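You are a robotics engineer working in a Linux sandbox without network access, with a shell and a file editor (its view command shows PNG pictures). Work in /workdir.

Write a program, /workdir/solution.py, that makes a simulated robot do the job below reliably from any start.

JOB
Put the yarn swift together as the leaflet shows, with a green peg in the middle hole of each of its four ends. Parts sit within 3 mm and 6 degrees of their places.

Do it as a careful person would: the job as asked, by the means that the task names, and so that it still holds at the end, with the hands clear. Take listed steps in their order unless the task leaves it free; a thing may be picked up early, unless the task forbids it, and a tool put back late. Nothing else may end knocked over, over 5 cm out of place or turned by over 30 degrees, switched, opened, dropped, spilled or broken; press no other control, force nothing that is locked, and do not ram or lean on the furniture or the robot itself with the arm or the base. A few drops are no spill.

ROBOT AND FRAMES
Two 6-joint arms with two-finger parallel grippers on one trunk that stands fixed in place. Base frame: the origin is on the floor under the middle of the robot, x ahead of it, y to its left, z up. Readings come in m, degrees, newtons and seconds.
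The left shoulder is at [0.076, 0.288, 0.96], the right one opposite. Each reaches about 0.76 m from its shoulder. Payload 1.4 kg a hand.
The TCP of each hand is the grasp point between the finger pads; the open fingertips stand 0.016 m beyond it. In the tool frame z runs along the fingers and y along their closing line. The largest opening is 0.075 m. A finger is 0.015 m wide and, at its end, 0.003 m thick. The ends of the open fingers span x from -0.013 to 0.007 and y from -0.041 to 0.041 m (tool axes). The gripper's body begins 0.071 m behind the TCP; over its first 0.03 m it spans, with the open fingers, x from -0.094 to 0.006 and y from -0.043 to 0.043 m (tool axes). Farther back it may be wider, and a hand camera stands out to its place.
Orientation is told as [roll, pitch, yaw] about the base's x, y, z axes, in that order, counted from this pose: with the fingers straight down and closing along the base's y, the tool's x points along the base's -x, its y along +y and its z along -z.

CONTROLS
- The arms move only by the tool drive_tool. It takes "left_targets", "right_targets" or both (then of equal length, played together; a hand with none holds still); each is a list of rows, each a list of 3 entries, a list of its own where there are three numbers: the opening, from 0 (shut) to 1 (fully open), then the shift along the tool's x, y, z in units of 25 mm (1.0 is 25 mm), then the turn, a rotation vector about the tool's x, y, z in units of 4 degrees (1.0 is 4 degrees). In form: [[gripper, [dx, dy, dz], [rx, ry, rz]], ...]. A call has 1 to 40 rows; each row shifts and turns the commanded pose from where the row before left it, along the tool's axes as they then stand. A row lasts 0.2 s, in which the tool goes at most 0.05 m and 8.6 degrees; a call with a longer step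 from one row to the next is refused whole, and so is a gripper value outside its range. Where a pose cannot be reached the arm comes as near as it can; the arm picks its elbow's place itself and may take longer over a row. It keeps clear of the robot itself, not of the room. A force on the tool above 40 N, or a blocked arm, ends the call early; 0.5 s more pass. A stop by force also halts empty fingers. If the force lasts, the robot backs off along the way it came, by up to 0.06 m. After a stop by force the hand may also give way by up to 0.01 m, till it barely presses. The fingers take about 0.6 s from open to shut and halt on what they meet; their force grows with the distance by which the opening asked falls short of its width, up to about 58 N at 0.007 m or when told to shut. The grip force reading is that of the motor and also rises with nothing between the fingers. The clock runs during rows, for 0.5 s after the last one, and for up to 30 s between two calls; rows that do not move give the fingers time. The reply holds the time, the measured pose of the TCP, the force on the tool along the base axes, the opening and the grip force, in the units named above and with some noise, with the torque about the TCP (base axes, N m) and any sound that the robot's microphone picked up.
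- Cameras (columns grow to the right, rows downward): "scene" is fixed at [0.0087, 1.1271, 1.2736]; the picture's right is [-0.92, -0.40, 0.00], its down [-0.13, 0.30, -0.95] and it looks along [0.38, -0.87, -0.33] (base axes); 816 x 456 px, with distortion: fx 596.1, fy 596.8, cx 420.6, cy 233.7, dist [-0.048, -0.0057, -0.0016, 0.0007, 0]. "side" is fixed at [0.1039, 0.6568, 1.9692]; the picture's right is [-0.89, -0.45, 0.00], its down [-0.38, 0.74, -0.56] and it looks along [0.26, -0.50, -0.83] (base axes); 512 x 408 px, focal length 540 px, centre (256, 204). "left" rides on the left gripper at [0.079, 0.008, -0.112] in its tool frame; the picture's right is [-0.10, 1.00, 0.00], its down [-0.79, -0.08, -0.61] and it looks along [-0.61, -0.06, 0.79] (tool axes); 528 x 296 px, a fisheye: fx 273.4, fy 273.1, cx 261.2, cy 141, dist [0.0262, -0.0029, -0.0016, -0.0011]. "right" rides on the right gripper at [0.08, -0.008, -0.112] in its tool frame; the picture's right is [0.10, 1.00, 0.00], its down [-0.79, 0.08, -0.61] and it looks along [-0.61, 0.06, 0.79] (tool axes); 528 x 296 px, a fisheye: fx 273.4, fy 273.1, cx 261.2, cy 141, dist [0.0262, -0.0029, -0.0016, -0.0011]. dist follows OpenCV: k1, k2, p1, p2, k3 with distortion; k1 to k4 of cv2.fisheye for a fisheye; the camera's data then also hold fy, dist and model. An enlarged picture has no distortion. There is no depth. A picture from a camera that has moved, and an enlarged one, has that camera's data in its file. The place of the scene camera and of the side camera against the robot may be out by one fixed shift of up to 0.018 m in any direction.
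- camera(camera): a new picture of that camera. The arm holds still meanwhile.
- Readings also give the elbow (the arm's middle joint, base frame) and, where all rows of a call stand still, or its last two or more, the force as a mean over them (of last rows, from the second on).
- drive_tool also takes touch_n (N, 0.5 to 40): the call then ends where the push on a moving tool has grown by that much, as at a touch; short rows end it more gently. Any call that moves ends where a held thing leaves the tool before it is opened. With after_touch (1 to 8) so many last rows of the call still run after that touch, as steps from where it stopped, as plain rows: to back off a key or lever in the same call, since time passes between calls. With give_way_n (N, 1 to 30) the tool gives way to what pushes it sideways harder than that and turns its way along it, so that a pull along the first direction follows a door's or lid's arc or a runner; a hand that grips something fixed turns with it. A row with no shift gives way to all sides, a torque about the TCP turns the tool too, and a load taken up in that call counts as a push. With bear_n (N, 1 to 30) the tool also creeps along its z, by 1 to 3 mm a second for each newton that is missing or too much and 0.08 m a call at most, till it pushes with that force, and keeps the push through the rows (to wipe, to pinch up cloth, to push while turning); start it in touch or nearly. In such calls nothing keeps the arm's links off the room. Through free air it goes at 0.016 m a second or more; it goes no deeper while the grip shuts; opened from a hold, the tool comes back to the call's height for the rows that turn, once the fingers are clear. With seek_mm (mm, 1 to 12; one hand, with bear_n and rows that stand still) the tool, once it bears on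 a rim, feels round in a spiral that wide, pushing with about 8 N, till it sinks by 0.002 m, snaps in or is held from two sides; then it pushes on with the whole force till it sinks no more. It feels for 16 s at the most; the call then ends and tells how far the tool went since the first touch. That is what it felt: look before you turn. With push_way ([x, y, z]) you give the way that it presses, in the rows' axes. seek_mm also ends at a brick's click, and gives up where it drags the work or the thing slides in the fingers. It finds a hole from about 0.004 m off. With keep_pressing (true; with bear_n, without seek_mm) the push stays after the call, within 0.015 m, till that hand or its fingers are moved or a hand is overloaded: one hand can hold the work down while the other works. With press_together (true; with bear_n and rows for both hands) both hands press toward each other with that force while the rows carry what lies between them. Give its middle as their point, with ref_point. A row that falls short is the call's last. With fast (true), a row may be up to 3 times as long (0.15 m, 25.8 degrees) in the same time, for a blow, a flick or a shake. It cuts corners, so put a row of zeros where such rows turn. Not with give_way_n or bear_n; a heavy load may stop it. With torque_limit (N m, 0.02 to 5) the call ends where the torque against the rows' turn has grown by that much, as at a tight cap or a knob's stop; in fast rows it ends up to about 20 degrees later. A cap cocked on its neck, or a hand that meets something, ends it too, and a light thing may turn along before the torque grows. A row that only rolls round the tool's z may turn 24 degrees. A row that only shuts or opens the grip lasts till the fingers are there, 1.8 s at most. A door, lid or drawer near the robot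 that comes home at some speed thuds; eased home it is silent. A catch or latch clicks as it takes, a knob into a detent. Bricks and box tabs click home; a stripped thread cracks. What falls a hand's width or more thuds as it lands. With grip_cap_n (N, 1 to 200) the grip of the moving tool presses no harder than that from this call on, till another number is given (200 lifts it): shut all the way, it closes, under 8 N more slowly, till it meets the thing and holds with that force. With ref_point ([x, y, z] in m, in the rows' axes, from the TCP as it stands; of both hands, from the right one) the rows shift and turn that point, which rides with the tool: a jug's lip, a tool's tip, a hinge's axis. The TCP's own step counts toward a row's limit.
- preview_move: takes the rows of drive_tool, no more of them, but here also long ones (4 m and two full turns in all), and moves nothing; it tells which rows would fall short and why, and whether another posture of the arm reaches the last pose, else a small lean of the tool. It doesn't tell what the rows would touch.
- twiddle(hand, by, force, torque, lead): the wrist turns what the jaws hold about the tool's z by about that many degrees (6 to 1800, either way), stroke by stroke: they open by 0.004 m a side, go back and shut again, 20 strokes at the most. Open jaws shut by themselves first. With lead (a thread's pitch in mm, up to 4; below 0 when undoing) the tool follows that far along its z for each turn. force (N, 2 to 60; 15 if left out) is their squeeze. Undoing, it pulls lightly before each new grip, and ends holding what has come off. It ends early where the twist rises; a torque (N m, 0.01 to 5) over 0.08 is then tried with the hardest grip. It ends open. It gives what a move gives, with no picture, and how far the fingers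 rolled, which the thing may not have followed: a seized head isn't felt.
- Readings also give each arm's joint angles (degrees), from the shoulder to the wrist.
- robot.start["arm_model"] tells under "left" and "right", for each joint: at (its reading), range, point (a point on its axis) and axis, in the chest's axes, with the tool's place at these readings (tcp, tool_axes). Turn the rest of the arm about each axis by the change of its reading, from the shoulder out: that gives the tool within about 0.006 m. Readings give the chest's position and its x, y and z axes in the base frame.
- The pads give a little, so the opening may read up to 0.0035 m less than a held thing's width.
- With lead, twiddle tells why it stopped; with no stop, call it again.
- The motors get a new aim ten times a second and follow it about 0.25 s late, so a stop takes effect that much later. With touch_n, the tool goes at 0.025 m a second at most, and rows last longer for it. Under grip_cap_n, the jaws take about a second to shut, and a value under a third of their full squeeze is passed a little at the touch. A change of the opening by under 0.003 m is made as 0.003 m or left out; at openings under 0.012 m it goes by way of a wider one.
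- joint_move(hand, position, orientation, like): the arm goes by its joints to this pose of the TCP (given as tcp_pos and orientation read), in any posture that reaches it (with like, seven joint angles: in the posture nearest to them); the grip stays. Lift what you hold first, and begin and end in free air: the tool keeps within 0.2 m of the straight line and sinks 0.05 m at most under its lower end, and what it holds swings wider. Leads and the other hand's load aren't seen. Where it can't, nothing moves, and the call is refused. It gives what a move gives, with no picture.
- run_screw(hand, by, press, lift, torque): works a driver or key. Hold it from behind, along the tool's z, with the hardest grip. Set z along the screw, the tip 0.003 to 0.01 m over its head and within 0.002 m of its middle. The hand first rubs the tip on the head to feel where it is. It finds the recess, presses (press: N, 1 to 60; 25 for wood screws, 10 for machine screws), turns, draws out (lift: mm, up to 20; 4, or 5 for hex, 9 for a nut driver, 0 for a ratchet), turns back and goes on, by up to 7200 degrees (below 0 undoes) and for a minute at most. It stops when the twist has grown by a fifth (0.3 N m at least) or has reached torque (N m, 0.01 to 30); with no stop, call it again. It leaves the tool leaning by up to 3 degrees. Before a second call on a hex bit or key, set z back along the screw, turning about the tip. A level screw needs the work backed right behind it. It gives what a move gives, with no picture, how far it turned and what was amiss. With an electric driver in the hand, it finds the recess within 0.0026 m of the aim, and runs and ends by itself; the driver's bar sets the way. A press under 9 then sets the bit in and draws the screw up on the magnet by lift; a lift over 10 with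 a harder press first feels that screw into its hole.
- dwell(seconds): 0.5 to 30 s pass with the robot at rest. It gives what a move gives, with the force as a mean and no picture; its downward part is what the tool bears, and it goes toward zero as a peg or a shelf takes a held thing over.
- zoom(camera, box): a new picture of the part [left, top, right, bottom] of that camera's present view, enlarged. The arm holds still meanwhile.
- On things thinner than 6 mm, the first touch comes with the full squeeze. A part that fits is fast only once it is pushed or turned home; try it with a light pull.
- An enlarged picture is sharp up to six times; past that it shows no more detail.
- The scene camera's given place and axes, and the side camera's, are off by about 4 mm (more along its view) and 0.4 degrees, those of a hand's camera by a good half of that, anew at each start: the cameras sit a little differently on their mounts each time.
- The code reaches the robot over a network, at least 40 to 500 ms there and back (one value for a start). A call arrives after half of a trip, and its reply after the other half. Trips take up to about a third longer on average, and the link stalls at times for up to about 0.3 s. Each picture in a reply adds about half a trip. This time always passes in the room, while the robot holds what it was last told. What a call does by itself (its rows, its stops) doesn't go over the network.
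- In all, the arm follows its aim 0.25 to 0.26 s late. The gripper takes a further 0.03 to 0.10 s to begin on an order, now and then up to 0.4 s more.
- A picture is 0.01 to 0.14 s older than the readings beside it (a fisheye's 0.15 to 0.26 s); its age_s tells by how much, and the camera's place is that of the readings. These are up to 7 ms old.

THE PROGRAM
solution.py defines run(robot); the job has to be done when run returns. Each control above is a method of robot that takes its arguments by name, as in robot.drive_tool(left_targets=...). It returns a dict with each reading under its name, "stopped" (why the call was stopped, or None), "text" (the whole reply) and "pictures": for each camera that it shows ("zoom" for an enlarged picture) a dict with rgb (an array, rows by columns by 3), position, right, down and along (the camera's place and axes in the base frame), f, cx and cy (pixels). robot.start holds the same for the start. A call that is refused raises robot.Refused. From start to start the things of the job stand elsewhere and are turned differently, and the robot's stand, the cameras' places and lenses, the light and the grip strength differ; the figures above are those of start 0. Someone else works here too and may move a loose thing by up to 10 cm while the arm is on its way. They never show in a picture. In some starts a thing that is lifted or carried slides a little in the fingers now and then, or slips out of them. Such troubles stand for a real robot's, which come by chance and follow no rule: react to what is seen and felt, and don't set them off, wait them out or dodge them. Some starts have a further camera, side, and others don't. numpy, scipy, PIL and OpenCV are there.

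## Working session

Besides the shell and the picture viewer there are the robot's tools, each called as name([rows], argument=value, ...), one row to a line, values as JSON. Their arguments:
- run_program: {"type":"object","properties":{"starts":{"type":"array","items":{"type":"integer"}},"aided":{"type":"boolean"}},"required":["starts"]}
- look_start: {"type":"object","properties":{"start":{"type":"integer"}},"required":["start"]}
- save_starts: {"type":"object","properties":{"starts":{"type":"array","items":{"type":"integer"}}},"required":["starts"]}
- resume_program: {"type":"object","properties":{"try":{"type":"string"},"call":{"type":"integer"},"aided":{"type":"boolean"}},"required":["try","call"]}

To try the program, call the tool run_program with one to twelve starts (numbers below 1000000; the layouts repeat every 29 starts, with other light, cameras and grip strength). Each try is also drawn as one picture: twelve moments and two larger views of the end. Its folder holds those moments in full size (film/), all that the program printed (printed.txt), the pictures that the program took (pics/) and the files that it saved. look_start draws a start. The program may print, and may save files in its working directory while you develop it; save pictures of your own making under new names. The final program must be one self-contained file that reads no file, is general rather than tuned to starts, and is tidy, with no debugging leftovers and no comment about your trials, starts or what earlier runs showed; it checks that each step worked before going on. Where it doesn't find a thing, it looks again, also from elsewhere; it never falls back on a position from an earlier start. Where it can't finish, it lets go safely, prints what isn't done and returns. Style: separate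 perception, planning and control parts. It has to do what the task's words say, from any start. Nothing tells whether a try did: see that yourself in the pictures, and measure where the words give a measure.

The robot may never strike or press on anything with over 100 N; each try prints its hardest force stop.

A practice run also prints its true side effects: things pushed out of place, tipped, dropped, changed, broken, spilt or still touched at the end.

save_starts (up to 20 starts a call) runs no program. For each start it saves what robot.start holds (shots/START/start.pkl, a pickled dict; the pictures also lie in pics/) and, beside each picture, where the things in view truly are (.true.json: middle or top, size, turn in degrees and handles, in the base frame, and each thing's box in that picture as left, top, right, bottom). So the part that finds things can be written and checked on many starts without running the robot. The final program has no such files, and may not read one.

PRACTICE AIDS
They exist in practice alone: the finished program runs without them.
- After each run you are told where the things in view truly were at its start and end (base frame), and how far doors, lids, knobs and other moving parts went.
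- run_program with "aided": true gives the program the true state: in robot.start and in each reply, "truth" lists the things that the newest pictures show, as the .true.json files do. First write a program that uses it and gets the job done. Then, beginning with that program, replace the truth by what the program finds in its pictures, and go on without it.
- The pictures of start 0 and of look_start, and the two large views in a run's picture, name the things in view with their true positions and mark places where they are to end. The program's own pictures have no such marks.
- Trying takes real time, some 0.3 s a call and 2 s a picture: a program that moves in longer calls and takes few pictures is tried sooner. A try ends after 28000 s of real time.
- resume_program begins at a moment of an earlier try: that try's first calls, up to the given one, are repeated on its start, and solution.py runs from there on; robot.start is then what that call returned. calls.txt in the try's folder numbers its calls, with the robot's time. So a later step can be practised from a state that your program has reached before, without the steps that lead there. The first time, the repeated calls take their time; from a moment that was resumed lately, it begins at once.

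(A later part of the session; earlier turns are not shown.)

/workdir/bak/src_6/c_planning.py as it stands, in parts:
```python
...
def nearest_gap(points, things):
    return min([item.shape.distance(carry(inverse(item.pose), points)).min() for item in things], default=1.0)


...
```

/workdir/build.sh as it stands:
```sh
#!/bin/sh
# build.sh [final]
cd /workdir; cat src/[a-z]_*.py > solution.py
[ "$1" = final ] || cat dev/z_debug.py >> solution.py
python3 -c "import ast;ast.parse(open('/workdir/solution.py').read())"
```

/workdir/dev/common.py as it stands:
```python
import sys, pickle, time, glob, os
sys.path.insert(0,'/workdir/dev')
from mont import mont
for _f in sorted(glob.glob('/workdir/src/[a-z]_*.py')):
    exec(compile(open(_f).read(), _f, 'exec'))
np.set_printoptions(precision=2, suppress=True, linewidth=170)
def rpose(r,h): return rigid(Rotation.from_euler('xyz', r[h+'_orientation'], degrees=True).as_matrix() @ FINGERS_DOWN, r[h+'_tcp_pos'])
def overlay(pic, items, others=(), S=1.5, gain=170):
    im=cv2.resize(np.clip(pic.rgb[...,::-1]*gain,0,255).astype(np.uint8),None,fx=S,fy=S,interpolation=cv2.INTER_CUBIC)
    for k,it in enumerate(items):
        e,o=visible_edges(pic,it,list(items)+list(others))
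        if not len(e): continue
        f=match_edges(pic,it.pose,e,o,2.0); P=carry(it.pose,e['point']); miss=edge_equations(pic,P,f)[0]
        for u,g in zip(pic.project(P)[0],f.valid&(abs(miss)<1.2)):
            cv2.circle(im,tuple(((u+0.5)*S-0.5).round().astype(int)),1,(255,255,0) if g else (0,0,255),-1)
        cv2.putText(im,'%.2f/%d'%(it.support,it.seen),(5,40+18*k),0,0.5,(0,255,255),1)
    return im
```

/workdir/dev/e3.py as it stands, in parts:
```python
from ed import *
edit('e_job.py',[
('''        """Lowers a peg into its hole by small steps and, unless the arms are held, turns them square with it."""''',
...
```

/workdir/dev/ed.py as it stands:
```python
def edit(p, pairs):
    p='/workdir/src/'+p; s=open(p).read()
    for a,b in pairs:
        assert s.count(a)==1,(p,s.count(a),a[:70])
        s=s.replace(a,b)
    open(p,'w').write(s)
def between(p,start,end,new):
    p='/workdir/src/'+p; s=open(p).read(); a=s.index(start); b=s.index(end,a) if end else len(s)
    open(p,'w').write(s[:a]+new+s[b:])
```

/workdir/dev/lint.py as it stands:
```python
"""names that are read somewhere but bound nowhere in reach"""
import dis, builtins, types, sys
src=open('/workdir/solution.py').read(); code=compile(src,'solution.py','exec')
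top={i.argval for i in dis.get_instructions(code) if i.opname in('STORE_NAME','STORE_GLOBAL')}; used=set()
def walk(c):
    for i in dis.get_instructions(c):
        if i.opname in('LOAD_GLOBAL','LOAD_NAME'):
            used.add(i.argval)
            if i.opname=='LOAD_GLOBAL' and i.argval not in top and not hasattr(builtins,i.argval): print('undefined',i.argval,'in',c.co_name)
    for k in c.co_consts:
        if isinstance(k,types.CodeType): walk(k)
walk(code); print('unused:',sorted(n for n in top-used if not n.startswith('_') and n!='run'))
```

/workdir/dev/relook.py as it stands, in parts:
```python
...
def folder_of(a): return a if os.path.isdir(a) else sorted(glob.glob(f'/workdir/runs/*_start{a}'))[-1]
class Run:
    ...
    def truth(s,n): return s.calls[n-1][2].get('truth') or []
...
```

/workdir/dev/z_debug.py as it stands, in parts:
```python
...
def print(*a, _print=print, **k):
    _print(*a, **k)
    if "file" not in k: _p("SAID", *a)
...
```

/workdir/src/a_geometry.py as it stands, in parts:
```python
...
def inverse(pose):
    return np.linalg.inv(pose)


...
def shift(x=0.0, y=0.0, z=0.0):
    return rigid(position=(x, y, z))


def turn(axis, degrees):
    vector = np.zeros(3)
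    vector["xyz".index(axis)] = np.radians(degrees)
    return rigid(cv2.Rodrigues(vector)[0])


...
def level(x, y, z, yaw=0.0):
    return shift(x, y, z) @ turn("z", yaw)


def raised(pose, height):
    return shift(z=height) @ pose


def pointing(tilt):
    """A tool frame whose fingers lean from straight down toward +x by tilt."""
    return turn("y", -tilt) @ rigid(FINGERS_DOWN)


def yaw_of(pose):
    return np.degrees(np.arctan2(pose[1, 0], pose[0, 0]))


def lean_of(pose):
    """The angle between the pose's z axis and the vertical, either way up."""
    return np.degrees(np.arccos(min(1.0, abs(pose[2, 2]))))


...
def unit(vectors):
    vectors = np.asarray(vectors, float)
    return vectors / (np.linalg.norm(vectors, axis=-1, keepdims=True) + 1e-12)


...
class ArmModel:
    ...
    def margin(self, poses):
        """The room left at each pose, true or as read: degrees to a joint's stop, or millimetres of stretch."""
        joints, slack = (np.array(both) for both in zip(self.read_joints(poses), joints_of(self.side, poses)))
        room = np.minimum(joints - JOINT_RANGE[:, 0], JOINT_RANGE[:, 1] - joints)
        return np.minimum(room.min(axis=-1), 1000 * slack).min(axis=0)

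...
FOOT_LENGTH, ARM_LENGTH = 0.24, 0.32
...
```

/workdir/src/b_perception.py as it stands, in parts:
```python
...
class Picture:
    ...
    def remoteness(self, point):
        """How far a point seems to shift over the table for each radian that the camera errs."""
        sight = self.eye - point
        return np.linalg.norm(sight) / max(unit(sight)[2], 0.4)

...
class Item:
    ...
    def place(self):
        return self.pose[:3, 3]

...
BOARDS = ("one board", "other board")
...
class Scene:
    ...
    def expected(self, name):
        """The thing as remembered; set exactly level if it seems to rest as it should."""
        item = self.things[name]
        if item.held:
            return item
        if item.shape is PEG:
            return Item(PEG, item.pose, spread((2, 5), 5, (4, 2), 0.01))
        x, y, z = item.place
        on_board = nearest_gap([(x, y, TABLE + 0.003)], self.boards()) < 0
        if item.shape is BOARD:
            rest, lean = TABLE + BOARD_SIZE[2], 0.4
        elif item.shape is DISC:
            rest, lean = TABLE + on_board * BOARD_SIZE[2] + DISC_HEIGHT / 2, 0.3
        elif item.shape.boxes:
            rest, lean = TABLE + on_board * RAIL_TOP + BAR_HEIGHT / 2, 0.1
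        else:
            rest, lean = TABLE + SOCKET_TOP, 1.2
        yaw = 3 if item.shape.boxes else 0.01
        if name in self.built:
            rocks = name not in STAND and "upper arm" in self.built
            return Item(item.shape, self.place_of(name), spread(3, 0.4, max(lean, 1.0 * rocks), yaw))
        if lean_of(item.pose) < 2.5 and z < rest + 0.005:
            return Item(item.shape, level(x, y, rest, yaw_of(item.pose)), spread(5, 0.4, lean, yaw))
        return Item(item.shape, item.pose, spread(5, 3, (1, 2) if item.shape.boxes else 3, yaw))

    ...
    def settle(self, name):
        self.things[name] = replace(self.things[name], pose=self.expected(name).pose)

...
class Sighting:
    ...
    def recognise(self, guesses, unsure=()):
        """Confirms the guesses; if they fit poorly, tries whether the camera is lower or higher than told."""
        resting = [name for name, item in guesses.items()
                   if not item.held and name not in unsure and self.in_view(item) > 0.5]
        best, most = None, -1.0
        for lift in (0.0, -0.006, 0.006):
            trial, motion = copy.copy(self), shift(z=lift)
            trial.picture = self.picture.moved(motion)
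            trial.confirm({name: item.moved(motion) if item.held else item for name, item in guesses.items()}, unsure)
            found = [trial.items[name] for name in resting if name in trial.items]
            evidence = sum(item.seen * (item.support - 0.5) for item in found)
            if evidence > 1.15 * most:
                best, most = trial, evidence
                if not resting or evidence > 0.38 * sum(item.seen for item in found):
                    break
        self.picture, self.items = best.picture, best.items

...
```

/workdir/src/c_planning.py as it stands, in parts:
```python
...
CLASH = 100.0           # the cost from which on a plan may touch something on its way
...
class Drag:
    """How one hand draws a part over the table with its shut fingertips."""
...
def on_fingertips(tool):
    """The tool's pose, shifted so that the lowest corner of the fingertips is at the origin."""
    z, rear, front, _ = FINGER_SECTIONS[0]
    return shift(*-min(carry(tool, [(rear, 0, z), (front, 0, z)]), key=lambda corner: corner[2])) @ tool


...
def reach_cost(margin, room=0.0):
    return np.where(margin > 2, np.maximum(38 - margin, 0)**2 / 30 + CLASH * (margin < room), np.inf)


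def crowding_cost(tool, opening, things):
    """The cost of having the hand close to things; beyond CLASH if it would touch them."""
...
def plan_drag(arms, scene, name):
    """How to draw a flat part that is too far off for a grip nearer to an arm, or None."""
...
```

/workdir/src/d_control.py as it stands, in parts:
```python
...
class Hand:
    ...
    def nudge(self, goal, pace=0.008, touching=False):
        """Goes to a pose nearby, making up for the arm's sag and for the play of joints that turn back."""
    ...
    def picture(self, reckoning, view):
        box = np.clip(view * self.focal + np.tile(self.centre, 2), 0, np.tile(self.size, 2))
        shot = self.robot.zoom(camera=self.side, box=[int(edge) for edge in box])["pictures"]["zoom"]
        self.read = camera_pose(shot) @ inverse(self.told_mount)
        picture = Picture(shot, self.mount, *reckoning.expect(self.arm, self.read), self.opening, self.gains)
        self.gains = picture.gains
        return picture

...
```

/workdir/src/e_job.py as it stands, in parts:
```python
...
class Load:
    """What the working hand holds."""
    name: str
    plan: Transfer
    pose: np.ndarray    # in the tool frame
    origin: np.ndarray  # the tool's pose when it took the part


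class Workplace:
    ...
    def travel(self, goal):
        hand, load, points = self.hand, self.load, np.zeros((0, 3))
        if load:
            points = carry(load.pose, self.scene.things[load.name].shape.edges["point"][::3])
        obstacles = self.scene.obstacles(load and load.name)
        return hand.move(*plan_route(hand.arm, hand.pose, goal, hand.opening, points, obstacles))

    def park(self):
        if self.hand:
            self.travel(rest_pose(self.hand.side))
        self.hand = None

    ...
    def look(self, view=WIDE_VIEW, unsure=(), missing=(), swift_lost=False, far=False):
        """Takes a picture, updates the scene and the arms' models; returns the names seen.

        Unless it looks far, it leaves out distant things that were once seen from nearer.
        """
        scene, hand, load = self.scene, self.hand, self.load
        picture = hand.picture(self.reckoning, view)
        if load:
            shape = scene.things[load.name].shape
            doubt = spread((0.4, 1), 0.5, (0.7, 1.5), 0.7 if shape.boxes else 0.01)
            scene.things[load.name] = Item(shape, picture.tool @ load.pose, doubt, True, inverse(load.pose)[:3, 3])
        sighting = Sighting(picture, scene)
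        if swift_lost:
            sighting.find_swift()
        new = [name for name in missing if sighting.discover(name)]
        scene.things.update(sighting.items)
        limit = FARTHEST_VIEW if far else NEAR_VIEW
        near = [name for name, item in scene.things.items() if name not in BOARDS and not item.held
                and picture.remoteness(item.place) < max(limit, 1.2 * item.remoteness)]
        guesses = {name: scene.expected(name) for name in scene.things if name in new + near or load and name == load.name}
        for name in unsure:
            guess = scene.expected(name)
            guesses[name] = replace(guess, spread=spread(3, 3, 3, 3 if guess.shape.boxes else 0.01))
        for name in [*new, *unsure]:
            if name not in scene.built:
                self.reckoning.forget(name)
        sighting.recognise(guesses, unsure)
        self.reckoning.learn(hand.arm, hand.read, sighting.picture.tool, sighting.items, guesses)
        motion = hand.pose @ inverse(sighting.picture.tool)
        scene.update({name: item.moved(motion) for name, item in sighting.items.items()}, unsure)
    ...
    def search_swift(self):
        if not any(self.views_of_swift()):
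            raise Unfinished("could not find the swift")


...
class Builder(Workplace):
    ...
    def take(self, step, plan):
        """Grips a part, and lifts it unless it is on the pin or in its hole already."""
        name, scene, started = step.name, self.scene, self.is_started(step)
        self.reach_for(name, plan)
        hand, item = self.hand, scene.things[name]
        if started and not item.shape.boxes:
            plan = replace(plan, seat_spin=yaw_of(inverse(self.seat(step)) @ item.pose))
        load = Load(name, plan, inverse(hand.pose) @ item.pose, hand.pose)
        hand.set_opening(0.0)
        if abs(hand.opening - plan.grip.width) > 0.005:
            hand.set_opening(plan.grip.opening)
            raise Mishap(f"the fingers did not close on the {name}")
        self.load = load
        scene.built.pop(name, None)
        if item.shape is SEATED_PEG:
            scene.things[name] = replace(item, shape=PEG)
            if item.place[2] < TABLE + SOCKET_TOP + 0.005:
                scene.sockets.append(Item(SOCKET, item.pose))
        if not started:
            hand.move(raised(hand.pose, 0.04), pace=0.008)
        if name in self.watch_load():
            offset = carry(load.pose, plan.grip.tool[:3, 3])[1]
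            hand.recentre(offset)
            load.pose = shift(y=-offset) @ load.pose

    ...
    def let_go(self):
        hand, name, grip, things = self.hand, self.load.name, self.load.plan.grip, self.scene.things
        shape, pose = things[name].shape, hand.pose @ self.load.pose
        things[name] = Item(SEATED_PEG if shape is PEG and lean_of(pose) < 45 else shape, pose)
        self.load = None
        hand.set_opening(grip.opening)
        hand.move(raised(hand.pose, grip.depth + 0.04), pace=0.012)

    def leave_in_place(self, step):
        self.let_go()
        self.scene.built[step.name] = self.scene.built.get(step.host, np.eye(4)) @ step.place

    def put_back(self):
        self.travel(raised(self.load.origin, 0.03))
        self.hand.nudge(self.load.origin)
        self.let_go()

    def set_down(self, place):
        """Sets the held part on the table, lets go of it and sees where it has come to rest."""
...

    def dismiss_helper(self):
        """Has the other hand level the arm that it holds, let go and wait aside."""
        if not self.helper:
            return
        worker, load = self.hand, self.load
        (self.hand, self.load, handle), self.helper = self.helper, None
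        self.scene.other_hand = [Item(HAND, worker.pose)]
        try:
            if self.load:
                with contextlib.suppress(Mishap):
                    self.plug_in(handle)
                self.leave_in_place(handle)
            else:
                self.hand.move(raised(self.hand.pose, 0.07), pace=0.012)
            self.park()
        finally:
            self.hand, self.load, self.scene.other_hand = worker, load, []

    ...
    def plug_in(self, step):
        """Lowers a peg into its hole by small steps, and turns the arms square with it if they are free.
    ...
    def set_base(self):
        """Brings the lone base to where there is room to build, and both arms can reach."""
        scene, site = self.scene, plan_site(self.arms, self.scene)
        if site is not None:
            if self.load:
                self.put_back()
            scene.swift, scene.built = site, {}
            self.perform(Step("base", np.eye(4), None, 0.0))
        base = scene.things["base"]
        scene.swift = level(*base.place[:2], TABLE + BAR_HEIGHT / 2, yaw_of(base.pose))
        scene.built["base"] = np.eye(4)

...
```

```bash
cd /workdir/dev; python3 relook.py s76 250 251 s90 298 s91 358 s93 272 s95 231
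```

```text
250 ['base', 'cross foot', 'third peg'] 12 1.00/109 | 0.99/148 | 0.49/74 0.99/65 | 0.36/67 0.78/68 | 1.00/147 0.48/74 1.00/64 | 0.99/148 0.96/65
251 ['base', 'cross foot', 'third peg'] 2 1.00/120 | 1.00/120 0.93/104 1.00/125
298 ['third peg'] 2 0.99/80 | 0.97/80
358 ['base', 'second peg'] 5 0.96/79 | 0.98/60 1.00/23 | 0.98/59 0.85/26 | 0.97/79 1.00/23 0.98/60 | 0.97/79 0.98/61
272 ['base', 'cross foot', 'third peg'] 12 0.94/108 | 0.99/148 | 0.32/75 0.99/65 | 0.35/67 0.76/69 | 0.99/148 0.99/65 0.32/75 | 0.99/148 0.99/64
231 ['base', 'cross foot', 'second peg'] 2 1.00/84 | 0.88/76 0.99/84 1.00/71
```

View /workdir/dev/m1.png

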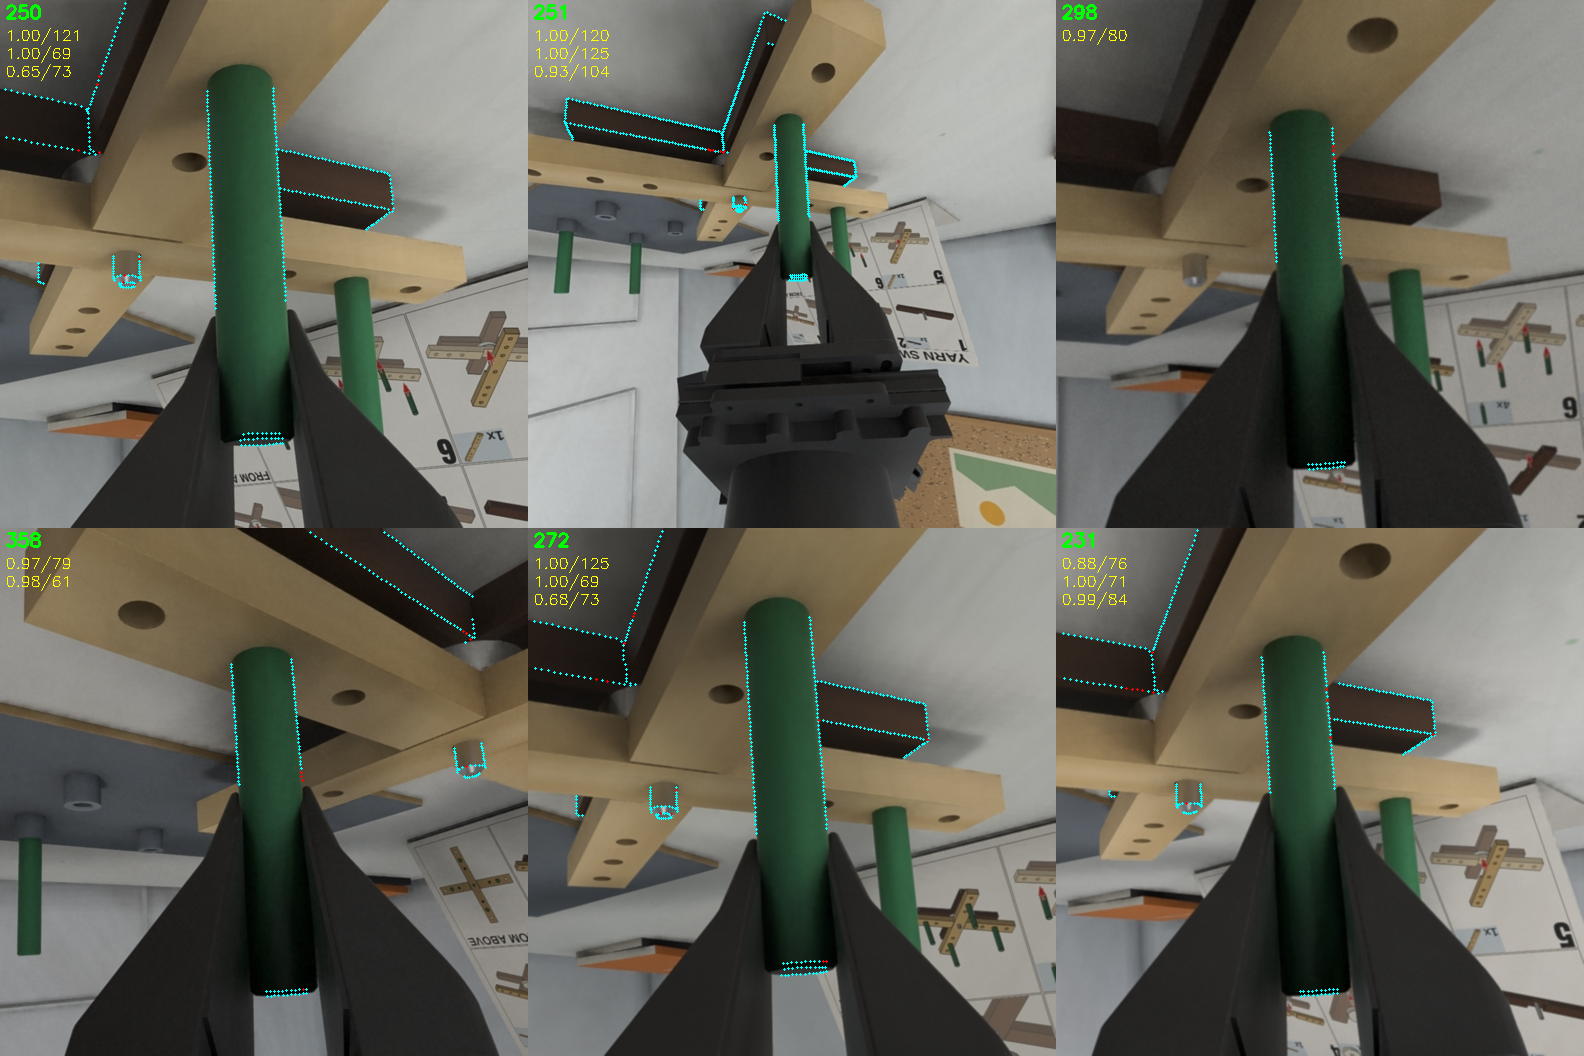

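```bash
cd /workdir; cat dev/ed.py; python3 - <<'EOF'
import sys; sys.path.insert(0,'dev')
from ed import *
edit('e_job.py',[
("""    origin: np.ndarray  # the tool's pose when it took the part
""","""    origin: np.ndarray  # where it was taken from
"""),
("""        Unless it looks far, it leaves out distant things that were once seen from nearer.
""","""        Unless it looks far, it leaves out distant things that were once seen from nearer.
"""),
("""        near = [name for name, item in scene.things.items() if name not in BOARDS and not item.held
                and picture.remoteness(item.place) < max(limit, 1.2 * item.remoteness)]
""","""        near = [name for name, item in scene.things.items() if name not in BOARDS and not item.held
                and picture.remoteness(item.place) < max(limit, 1.2 * item.remoteness)]
        if scene.built and np.hypot(*(hand.pose - scene.swift)[:2, 3]) < ARM_LENGTH / 2:
            near += scene.built
"""),
("inverse(hand.pose) @ item.pose, hand.pose)","inverse(hand.pose) @ item.pose, item.pose)"),
("""        self.travel(raised(self.load.origin, 0.03))
        self.hand.nudge(self.load.origin)
        self.let_go()
""","""        self.load.plan = replace(self.load.plan, seat_spin=0.0)
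        self.set_down(self.load.origin)
"""),
("""                with contextlib.suppress(Mishap):
                    self.plug_in(handle)
                self.leave_in_place(handle)
""","""                self.level_out(handle.host)
                self.leave_in_place(handle)
"""),
("""    def dismiss_helper(self):
        \"\"\"Has the other hand level the arm that it holds, let go and wait aside.\"\"\"
""","""    def level_out(self, name):
        \"\"\"Moves the hand, which holds an arm by a peg, until that arm lies level.\"\"\"
        for count in range(5):
            pose = name in self.look() and self.scene.things[name].pose
            if pose is False or lean_of(pose) < 0.55 + 0.1 * count:
                return
            self.hand.nudge(level(*pose[:3, 3], yaw_of(pose)) @ inverse(pose) @ self.hand.pose, pace=0.003)

    def dismiss_helper(self):
        \"\"\"Has the other hand level the arm that it holds, let go and wait aside.\"\"\"
"""),
("""                if swift_lost:
                    self.search_swift()
""","""                if swift_lost:
                    if self.load and scene.things[name].shape.boxes:    # a bar in the hand would hide the swift
                        self.put_back()
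                    self.search_swift()
"""),
("""        if self.load:
            self.put_back()
        self.dismiss_helper()
        self.park()
""","""        if self.load:
            with contextlib.suppress(Mishap):
                self.put_back()
        self.dismiss_helper()
        self.park()
"""),
("""            if self.load:
                self.put_back()
            scene.swift, scene.built = site, {}
""","""            scene.swift, scene.built = site, {}
"""),
])
edit('e_job.py',[("""            pose = name in self.look() and self.scene.things[name].pose
            if pose is False or lean_of(pose) < 0.55 + 0.1 * count:
                return
""","""            seen, pose = self.look(), self.scene.things[name].pose
            if name not in seen or lean_of(pose) < 0.55 + 0.1 * count:
                return
""")])
edit('b_perception.py',[
("if evidence > 1.15 * most:","if evidence > 1.15 * most + 10:"),
("best, most = None, -1.0","best, most = None, -np.inf"),
("z < rest + 0.005:","z < rest + 0.004 + 0.01 * item.remoteness:"),
])
EOF
grep -n "def plan_drag" -A28 src/c_planning.py | head -5; sed -n 1,40p runs/049_start92/trace.txt | cut -c1-200
```

```text
def edit(p, pairs):
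    p='/workdir/src/'+p; s=open(p).read()
    for a,b in pairs:
        assert s.count(a)==1,(p,s.count(a),a[:70])
        s=s.replace(a,b)
    open(p,'w').write(s)
def between(p,start,end,new):
    p='/workdir/src/'+p; s=open(p).read(); a=s.index(start); b=s.index(end,a) if end else len(s)
    open(p,'w').write(s[:a]+new+s[b:])
219:def plan_drag(arms, scene, name):
220-    """How to draw a flat part that is too far off for a grip nearer to an arm, or None."""
221-    item, things = scene.things[name], scene.besides(name)
222-    arm = min(arms, key=lambda arm: np.linalg.norm(item.place - ARM_ROOT[arm.side]))
223-    away = (item.place - ARM_ROOT[arm.side]) * (1, 1, 0)
   > survey
  #3 r B199 ba81 p199 p299 p399 p498 W[3 -6]
      B1[0.496 -0.403 0.746]y-5l0.1 ba[0.491 -0.223 0.749]y4l0.0 p1[0.492 -0.443 0.764]y0l0.4 p2[0.393 -0.434 0.764]y0l0.8 p3[0.500 -0.344 0.764]y0l0.4 p4[0.401 -0.335 0.764]y0l0.3
  #6 l B290 ft96 lo99 up99 W[4 4]
      B2[0.495 0.225 0.746]y-6l0.1 ft[0.487 0.145 0.763]y-6l0.1 lo[0.495 0.225 0.763]y-6l0.1 up[0.504 0.305 0.763]y-6l0.1
  #9 r ba92 p380 W[0 0]
      
  #12 l ft99 lo99 up99 W[1 0]
      
  #15 r ba73 p199 p299 p399 p499 W[3 -0]
      
  #18 l ft98 lo99 up99 W[1 2]
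      
  #21 r ba73 di73 W[1 -0]
      di[0.760 -0.443 0.752]y-0l2.9
STEP base #21 seat [0.435 -0.060 0.749] yaw 15 errors [-0.0 -0.5 0.0 3.2 -1.0 1.2][14 4 -2] [0.1 -0.6 -0.1 0.5 -0.8 3.4][2 4 -1]
TAKE base #21 t=47.7 right tilt 15 x-48 spins 0 0 cost 1 at [0.486 -0.218 0.749]
     jaw 52 -> 52.0
  #24 r ba98 p394 p496 W[3 -0] grasp[-0.7 -1.6 67.8][0.1 -0.3 0.4]
     nudge err[1.3 -0.3 -0.1] lag[1.2 0.7 0.1] F[2 1 -1] w52.0
  #26 r ba99 p398 p499 W[3 -0] grasp[0.7 0.6 25.5][-0.0 0.1 -0.0]
     nudge err[0.8 0.6 0.9] lag[0.3 0.4 0.2] F[-0 -0 1] w52.0
  #28 r ba96 p399 W[3 -2] grasp[0.3 0.6 1.0][0.1 -0.2 -0.0]
     jaw 0 -> 33.5
  #31 r ba99 p398 p499 W[3 -1] h30.7 m[32.6 -163.0] l1.2 t10.1
   > set_down [435.0 -60.0 749.0]
  #33 r ba99 W[3 1] h28.5 m[-3.4 -2.3] l1.0 t0.1
     nudge err[-1.0 1.3 -1.3] lag[3.1 3.1 2.9] F[-0 -1 -1] w33.5
  #35 r ba99 W[4 1] h2.4 m[-1.2 1.1] l0.3 t0.1
     nudge err[1.1 0.5 2.7] lag[4.5 2.3 4.3] F[-0 -0 2] w33.5
  #37 r ba99 W[5 1] h1.1 m[0.8 -0.3] l0.2 t0.2
   > let_go
     jaw 52 -> 52.5
  #40 r ba97 W[4 2] h1.0 m[0.0 0.6] l0.4 t0.1
STEP cross foot #40 seat [0.435 -0.059 0.749] yaw 105 errors [-0.0 -0.5 0.0 3.2 -1.0 1.2][14 4 -2] [0.1 -0.5 -0.2 0.4 -0.8 3.3][2 4 -1]
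TAKE cross foot #40 t=74.4 left tilt 15 x-48 spins 0 180 cost 2 at [0.482 0.143 0.763]
     jaw 52 -> 52.0
  #44 l ba92 ft99 lo98 up99 W[3 1] grasp[-2.3 2.1 64.1][0.3 0.0 -0.1]
     nudge err[0.6 -0.1 1.1] lag[1.1 0.3 1.8] F[-0 -1 -0] w52.0
  #46 l ba99 ft99 lo98 up98 W[3 1] grasp[-0.1 -0.2 26.5][-0.1 0.1 -0.1]
```

```bash
cd /workdir; python3 - <<'EOF'
import sys; sys.path.insert(0,'dev')
from ed import *
between('c_planning.py','    ways = [np.zeros(3)]\n','def footprint','''    ways = []
    for aside in (0, 20, -20, 40, -40, 60, -60):
        steps = -np.arange(0.005, 0.13, 0.005)[:, None] * turn("z", bearing + aside)[:3, 0]
        ways += list(itertools.takewhile(lambda way: nearest_gap(rim + way, things) > 0.002, steps))[2:][::-3]

    def cost(tool, way):
        tools = [shift(*item.place + share * way) @ tool for share in (0, 1)]
        return sum(reach_cost(arm.margin(raised(pose, 0.02))) + crowding_cost(pose, 0.0, things) for pose in tools)

    for way in sorted(ways, key=lambda way: np.linalg.norm(away + way) + 0.1 * np.linalg.norm(way)):
        touch = shift(*0.012 * unit(way)) @ level(0, 0, rim[:, 2].max() - 0.002 - item.place[2], bearing)
        tool = min((touch @ on_fingertips(pointing(tilt) @ turn("z", spin))
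                    for tilt in range(40, 70, 4) for spin in (-90, -75, -60, 60, 75, 90)), key=lambda tool: cost(tool, way))
        if cost(tool, way) < CLASH and np.linalg.norm(away + way) < np.linalg.norm(away):
            return Drag(arm, tool, way)
    return None


''')
EOF
sed -n 215,245p src/c_planning.py; grep -n "STEP disc" -A40 runs/049_start92/trace.txt | cut -c1-180
```

```text
            best = cost + transfer.cost, (places[k], transfer)
    return best[1]


def plan_drag(arms, scene, name):
    """How to draw a flat part that is too far off for a grip nearer to an arm, or None."""
    item, things = scene.things[name], scene.besides(name)
    arm = min(arms, key=lambda arm: np.linalg.norm(item.place - ARM_ROOT[arm.side]))
    away = (item.place - ARM_ROOT[arm.side]) * (1, 1, 0)
    bearing = np.degrees(np.arctan2(away[1], away[0]))
    rim = carry(raised(item.pose, 0.002), item.shape.edges["point"][::3])
    ways = []
    for aside in (0, 20, -20, 40, -40, 60, -60):
        steps = -np.arange(0.005, 0.13, 0.005)[:, None] * turn("z", bearing + aside)[:3, 0]
        ways += list(itertools.takewhile(lambda way: nearest_gap(rim + way, things) > 0.002, steps))[2:][::-3]

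    def cost(tool, way):
        tools = [shift(*item.place + share * way) @ tool for share in (0, 1)]
        return sum(reach_cost(arm.margin(raised(pose, 0.02))) + crowding_cost(pose, 0.0, things) for pose in tools)

    for way in sorted(ways, key=lambda way: np.linalg.norm(away + way) + 0.1 * np.linalg.norm(way)):
        touch = shift(*0.012 * unit(way)) @ level(0, 0, rim[:, 2].max() - 0.002 - item.place[2], bearing)
        tool = min((touch @ on_fingertips(pointing(tilt) @ turn("z", spin))
                    for tilt in range(40, 70, 4) for spin in (-90, -75, -60, 60, 75, 90)), key=lambda tool: cost(tool, way))
        if cost(tool, way) < CLASH and np.linalg.norm(away + way) < np.linalg.norm(away):
            return Drag(arm, tool, way)
    return None


def footprint():
    """Points around the crossed feet."""
63:STEP disc #68 seat [0.434 -0.061 0.764] yaw 15 errors [0.1 -0.1 0.1 2.9 -0.8 1.0][16 4 -2] [0.0 -0.5 -0.2 0.5 -0.8 3.3][1 4 -1]
64-   > lose disc [758.5 -443.9 751.8]
65-   > search disc
66-  #71 r di75 W[-10 -1]
67-      di[0.751 -0.444 0.756]y0l1.8
68-SAID Not finished: the disc is out of reach.
69-END real 159s cpu 19s calls 72
```

```bash
cd /workdir; python3 - <<'EOF'
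import sys; sys.path.insert(0,'dev')
from ed import *
edit('c_planning.py',[(" and np.linalg.norm(away + way) < np.linalg.norm(away):",":")])
EOF
cd dev; cat > t72.py <<'EOF'
from relook import *
R=Run(folder_of('92'))
b,seen,fits,q=R.look(71)
print(seen,b.scene.things['disc'].place, [t for t in R.truth(71) if 'disc' in t['name']][0]['centre'])
b.scene.settle('disc'); print(b.scene.things['disc'].place)
t=time.time(); d=plan_drag(b.arms,b.scene,'disc'); print(d and d.way, time.time()-t)
EOF
python3 t72.py; cd ..; ./build.sh; python3 dev/lint.py
```

```text
{'disc'} [ 0.76 -0.45  0.75] [0.761, -0.443, 0.746]
[ 0.76 -0.45  0.75]
[-0.07  0.09 -0.  ] 0.35782647132873535
unused: []
```

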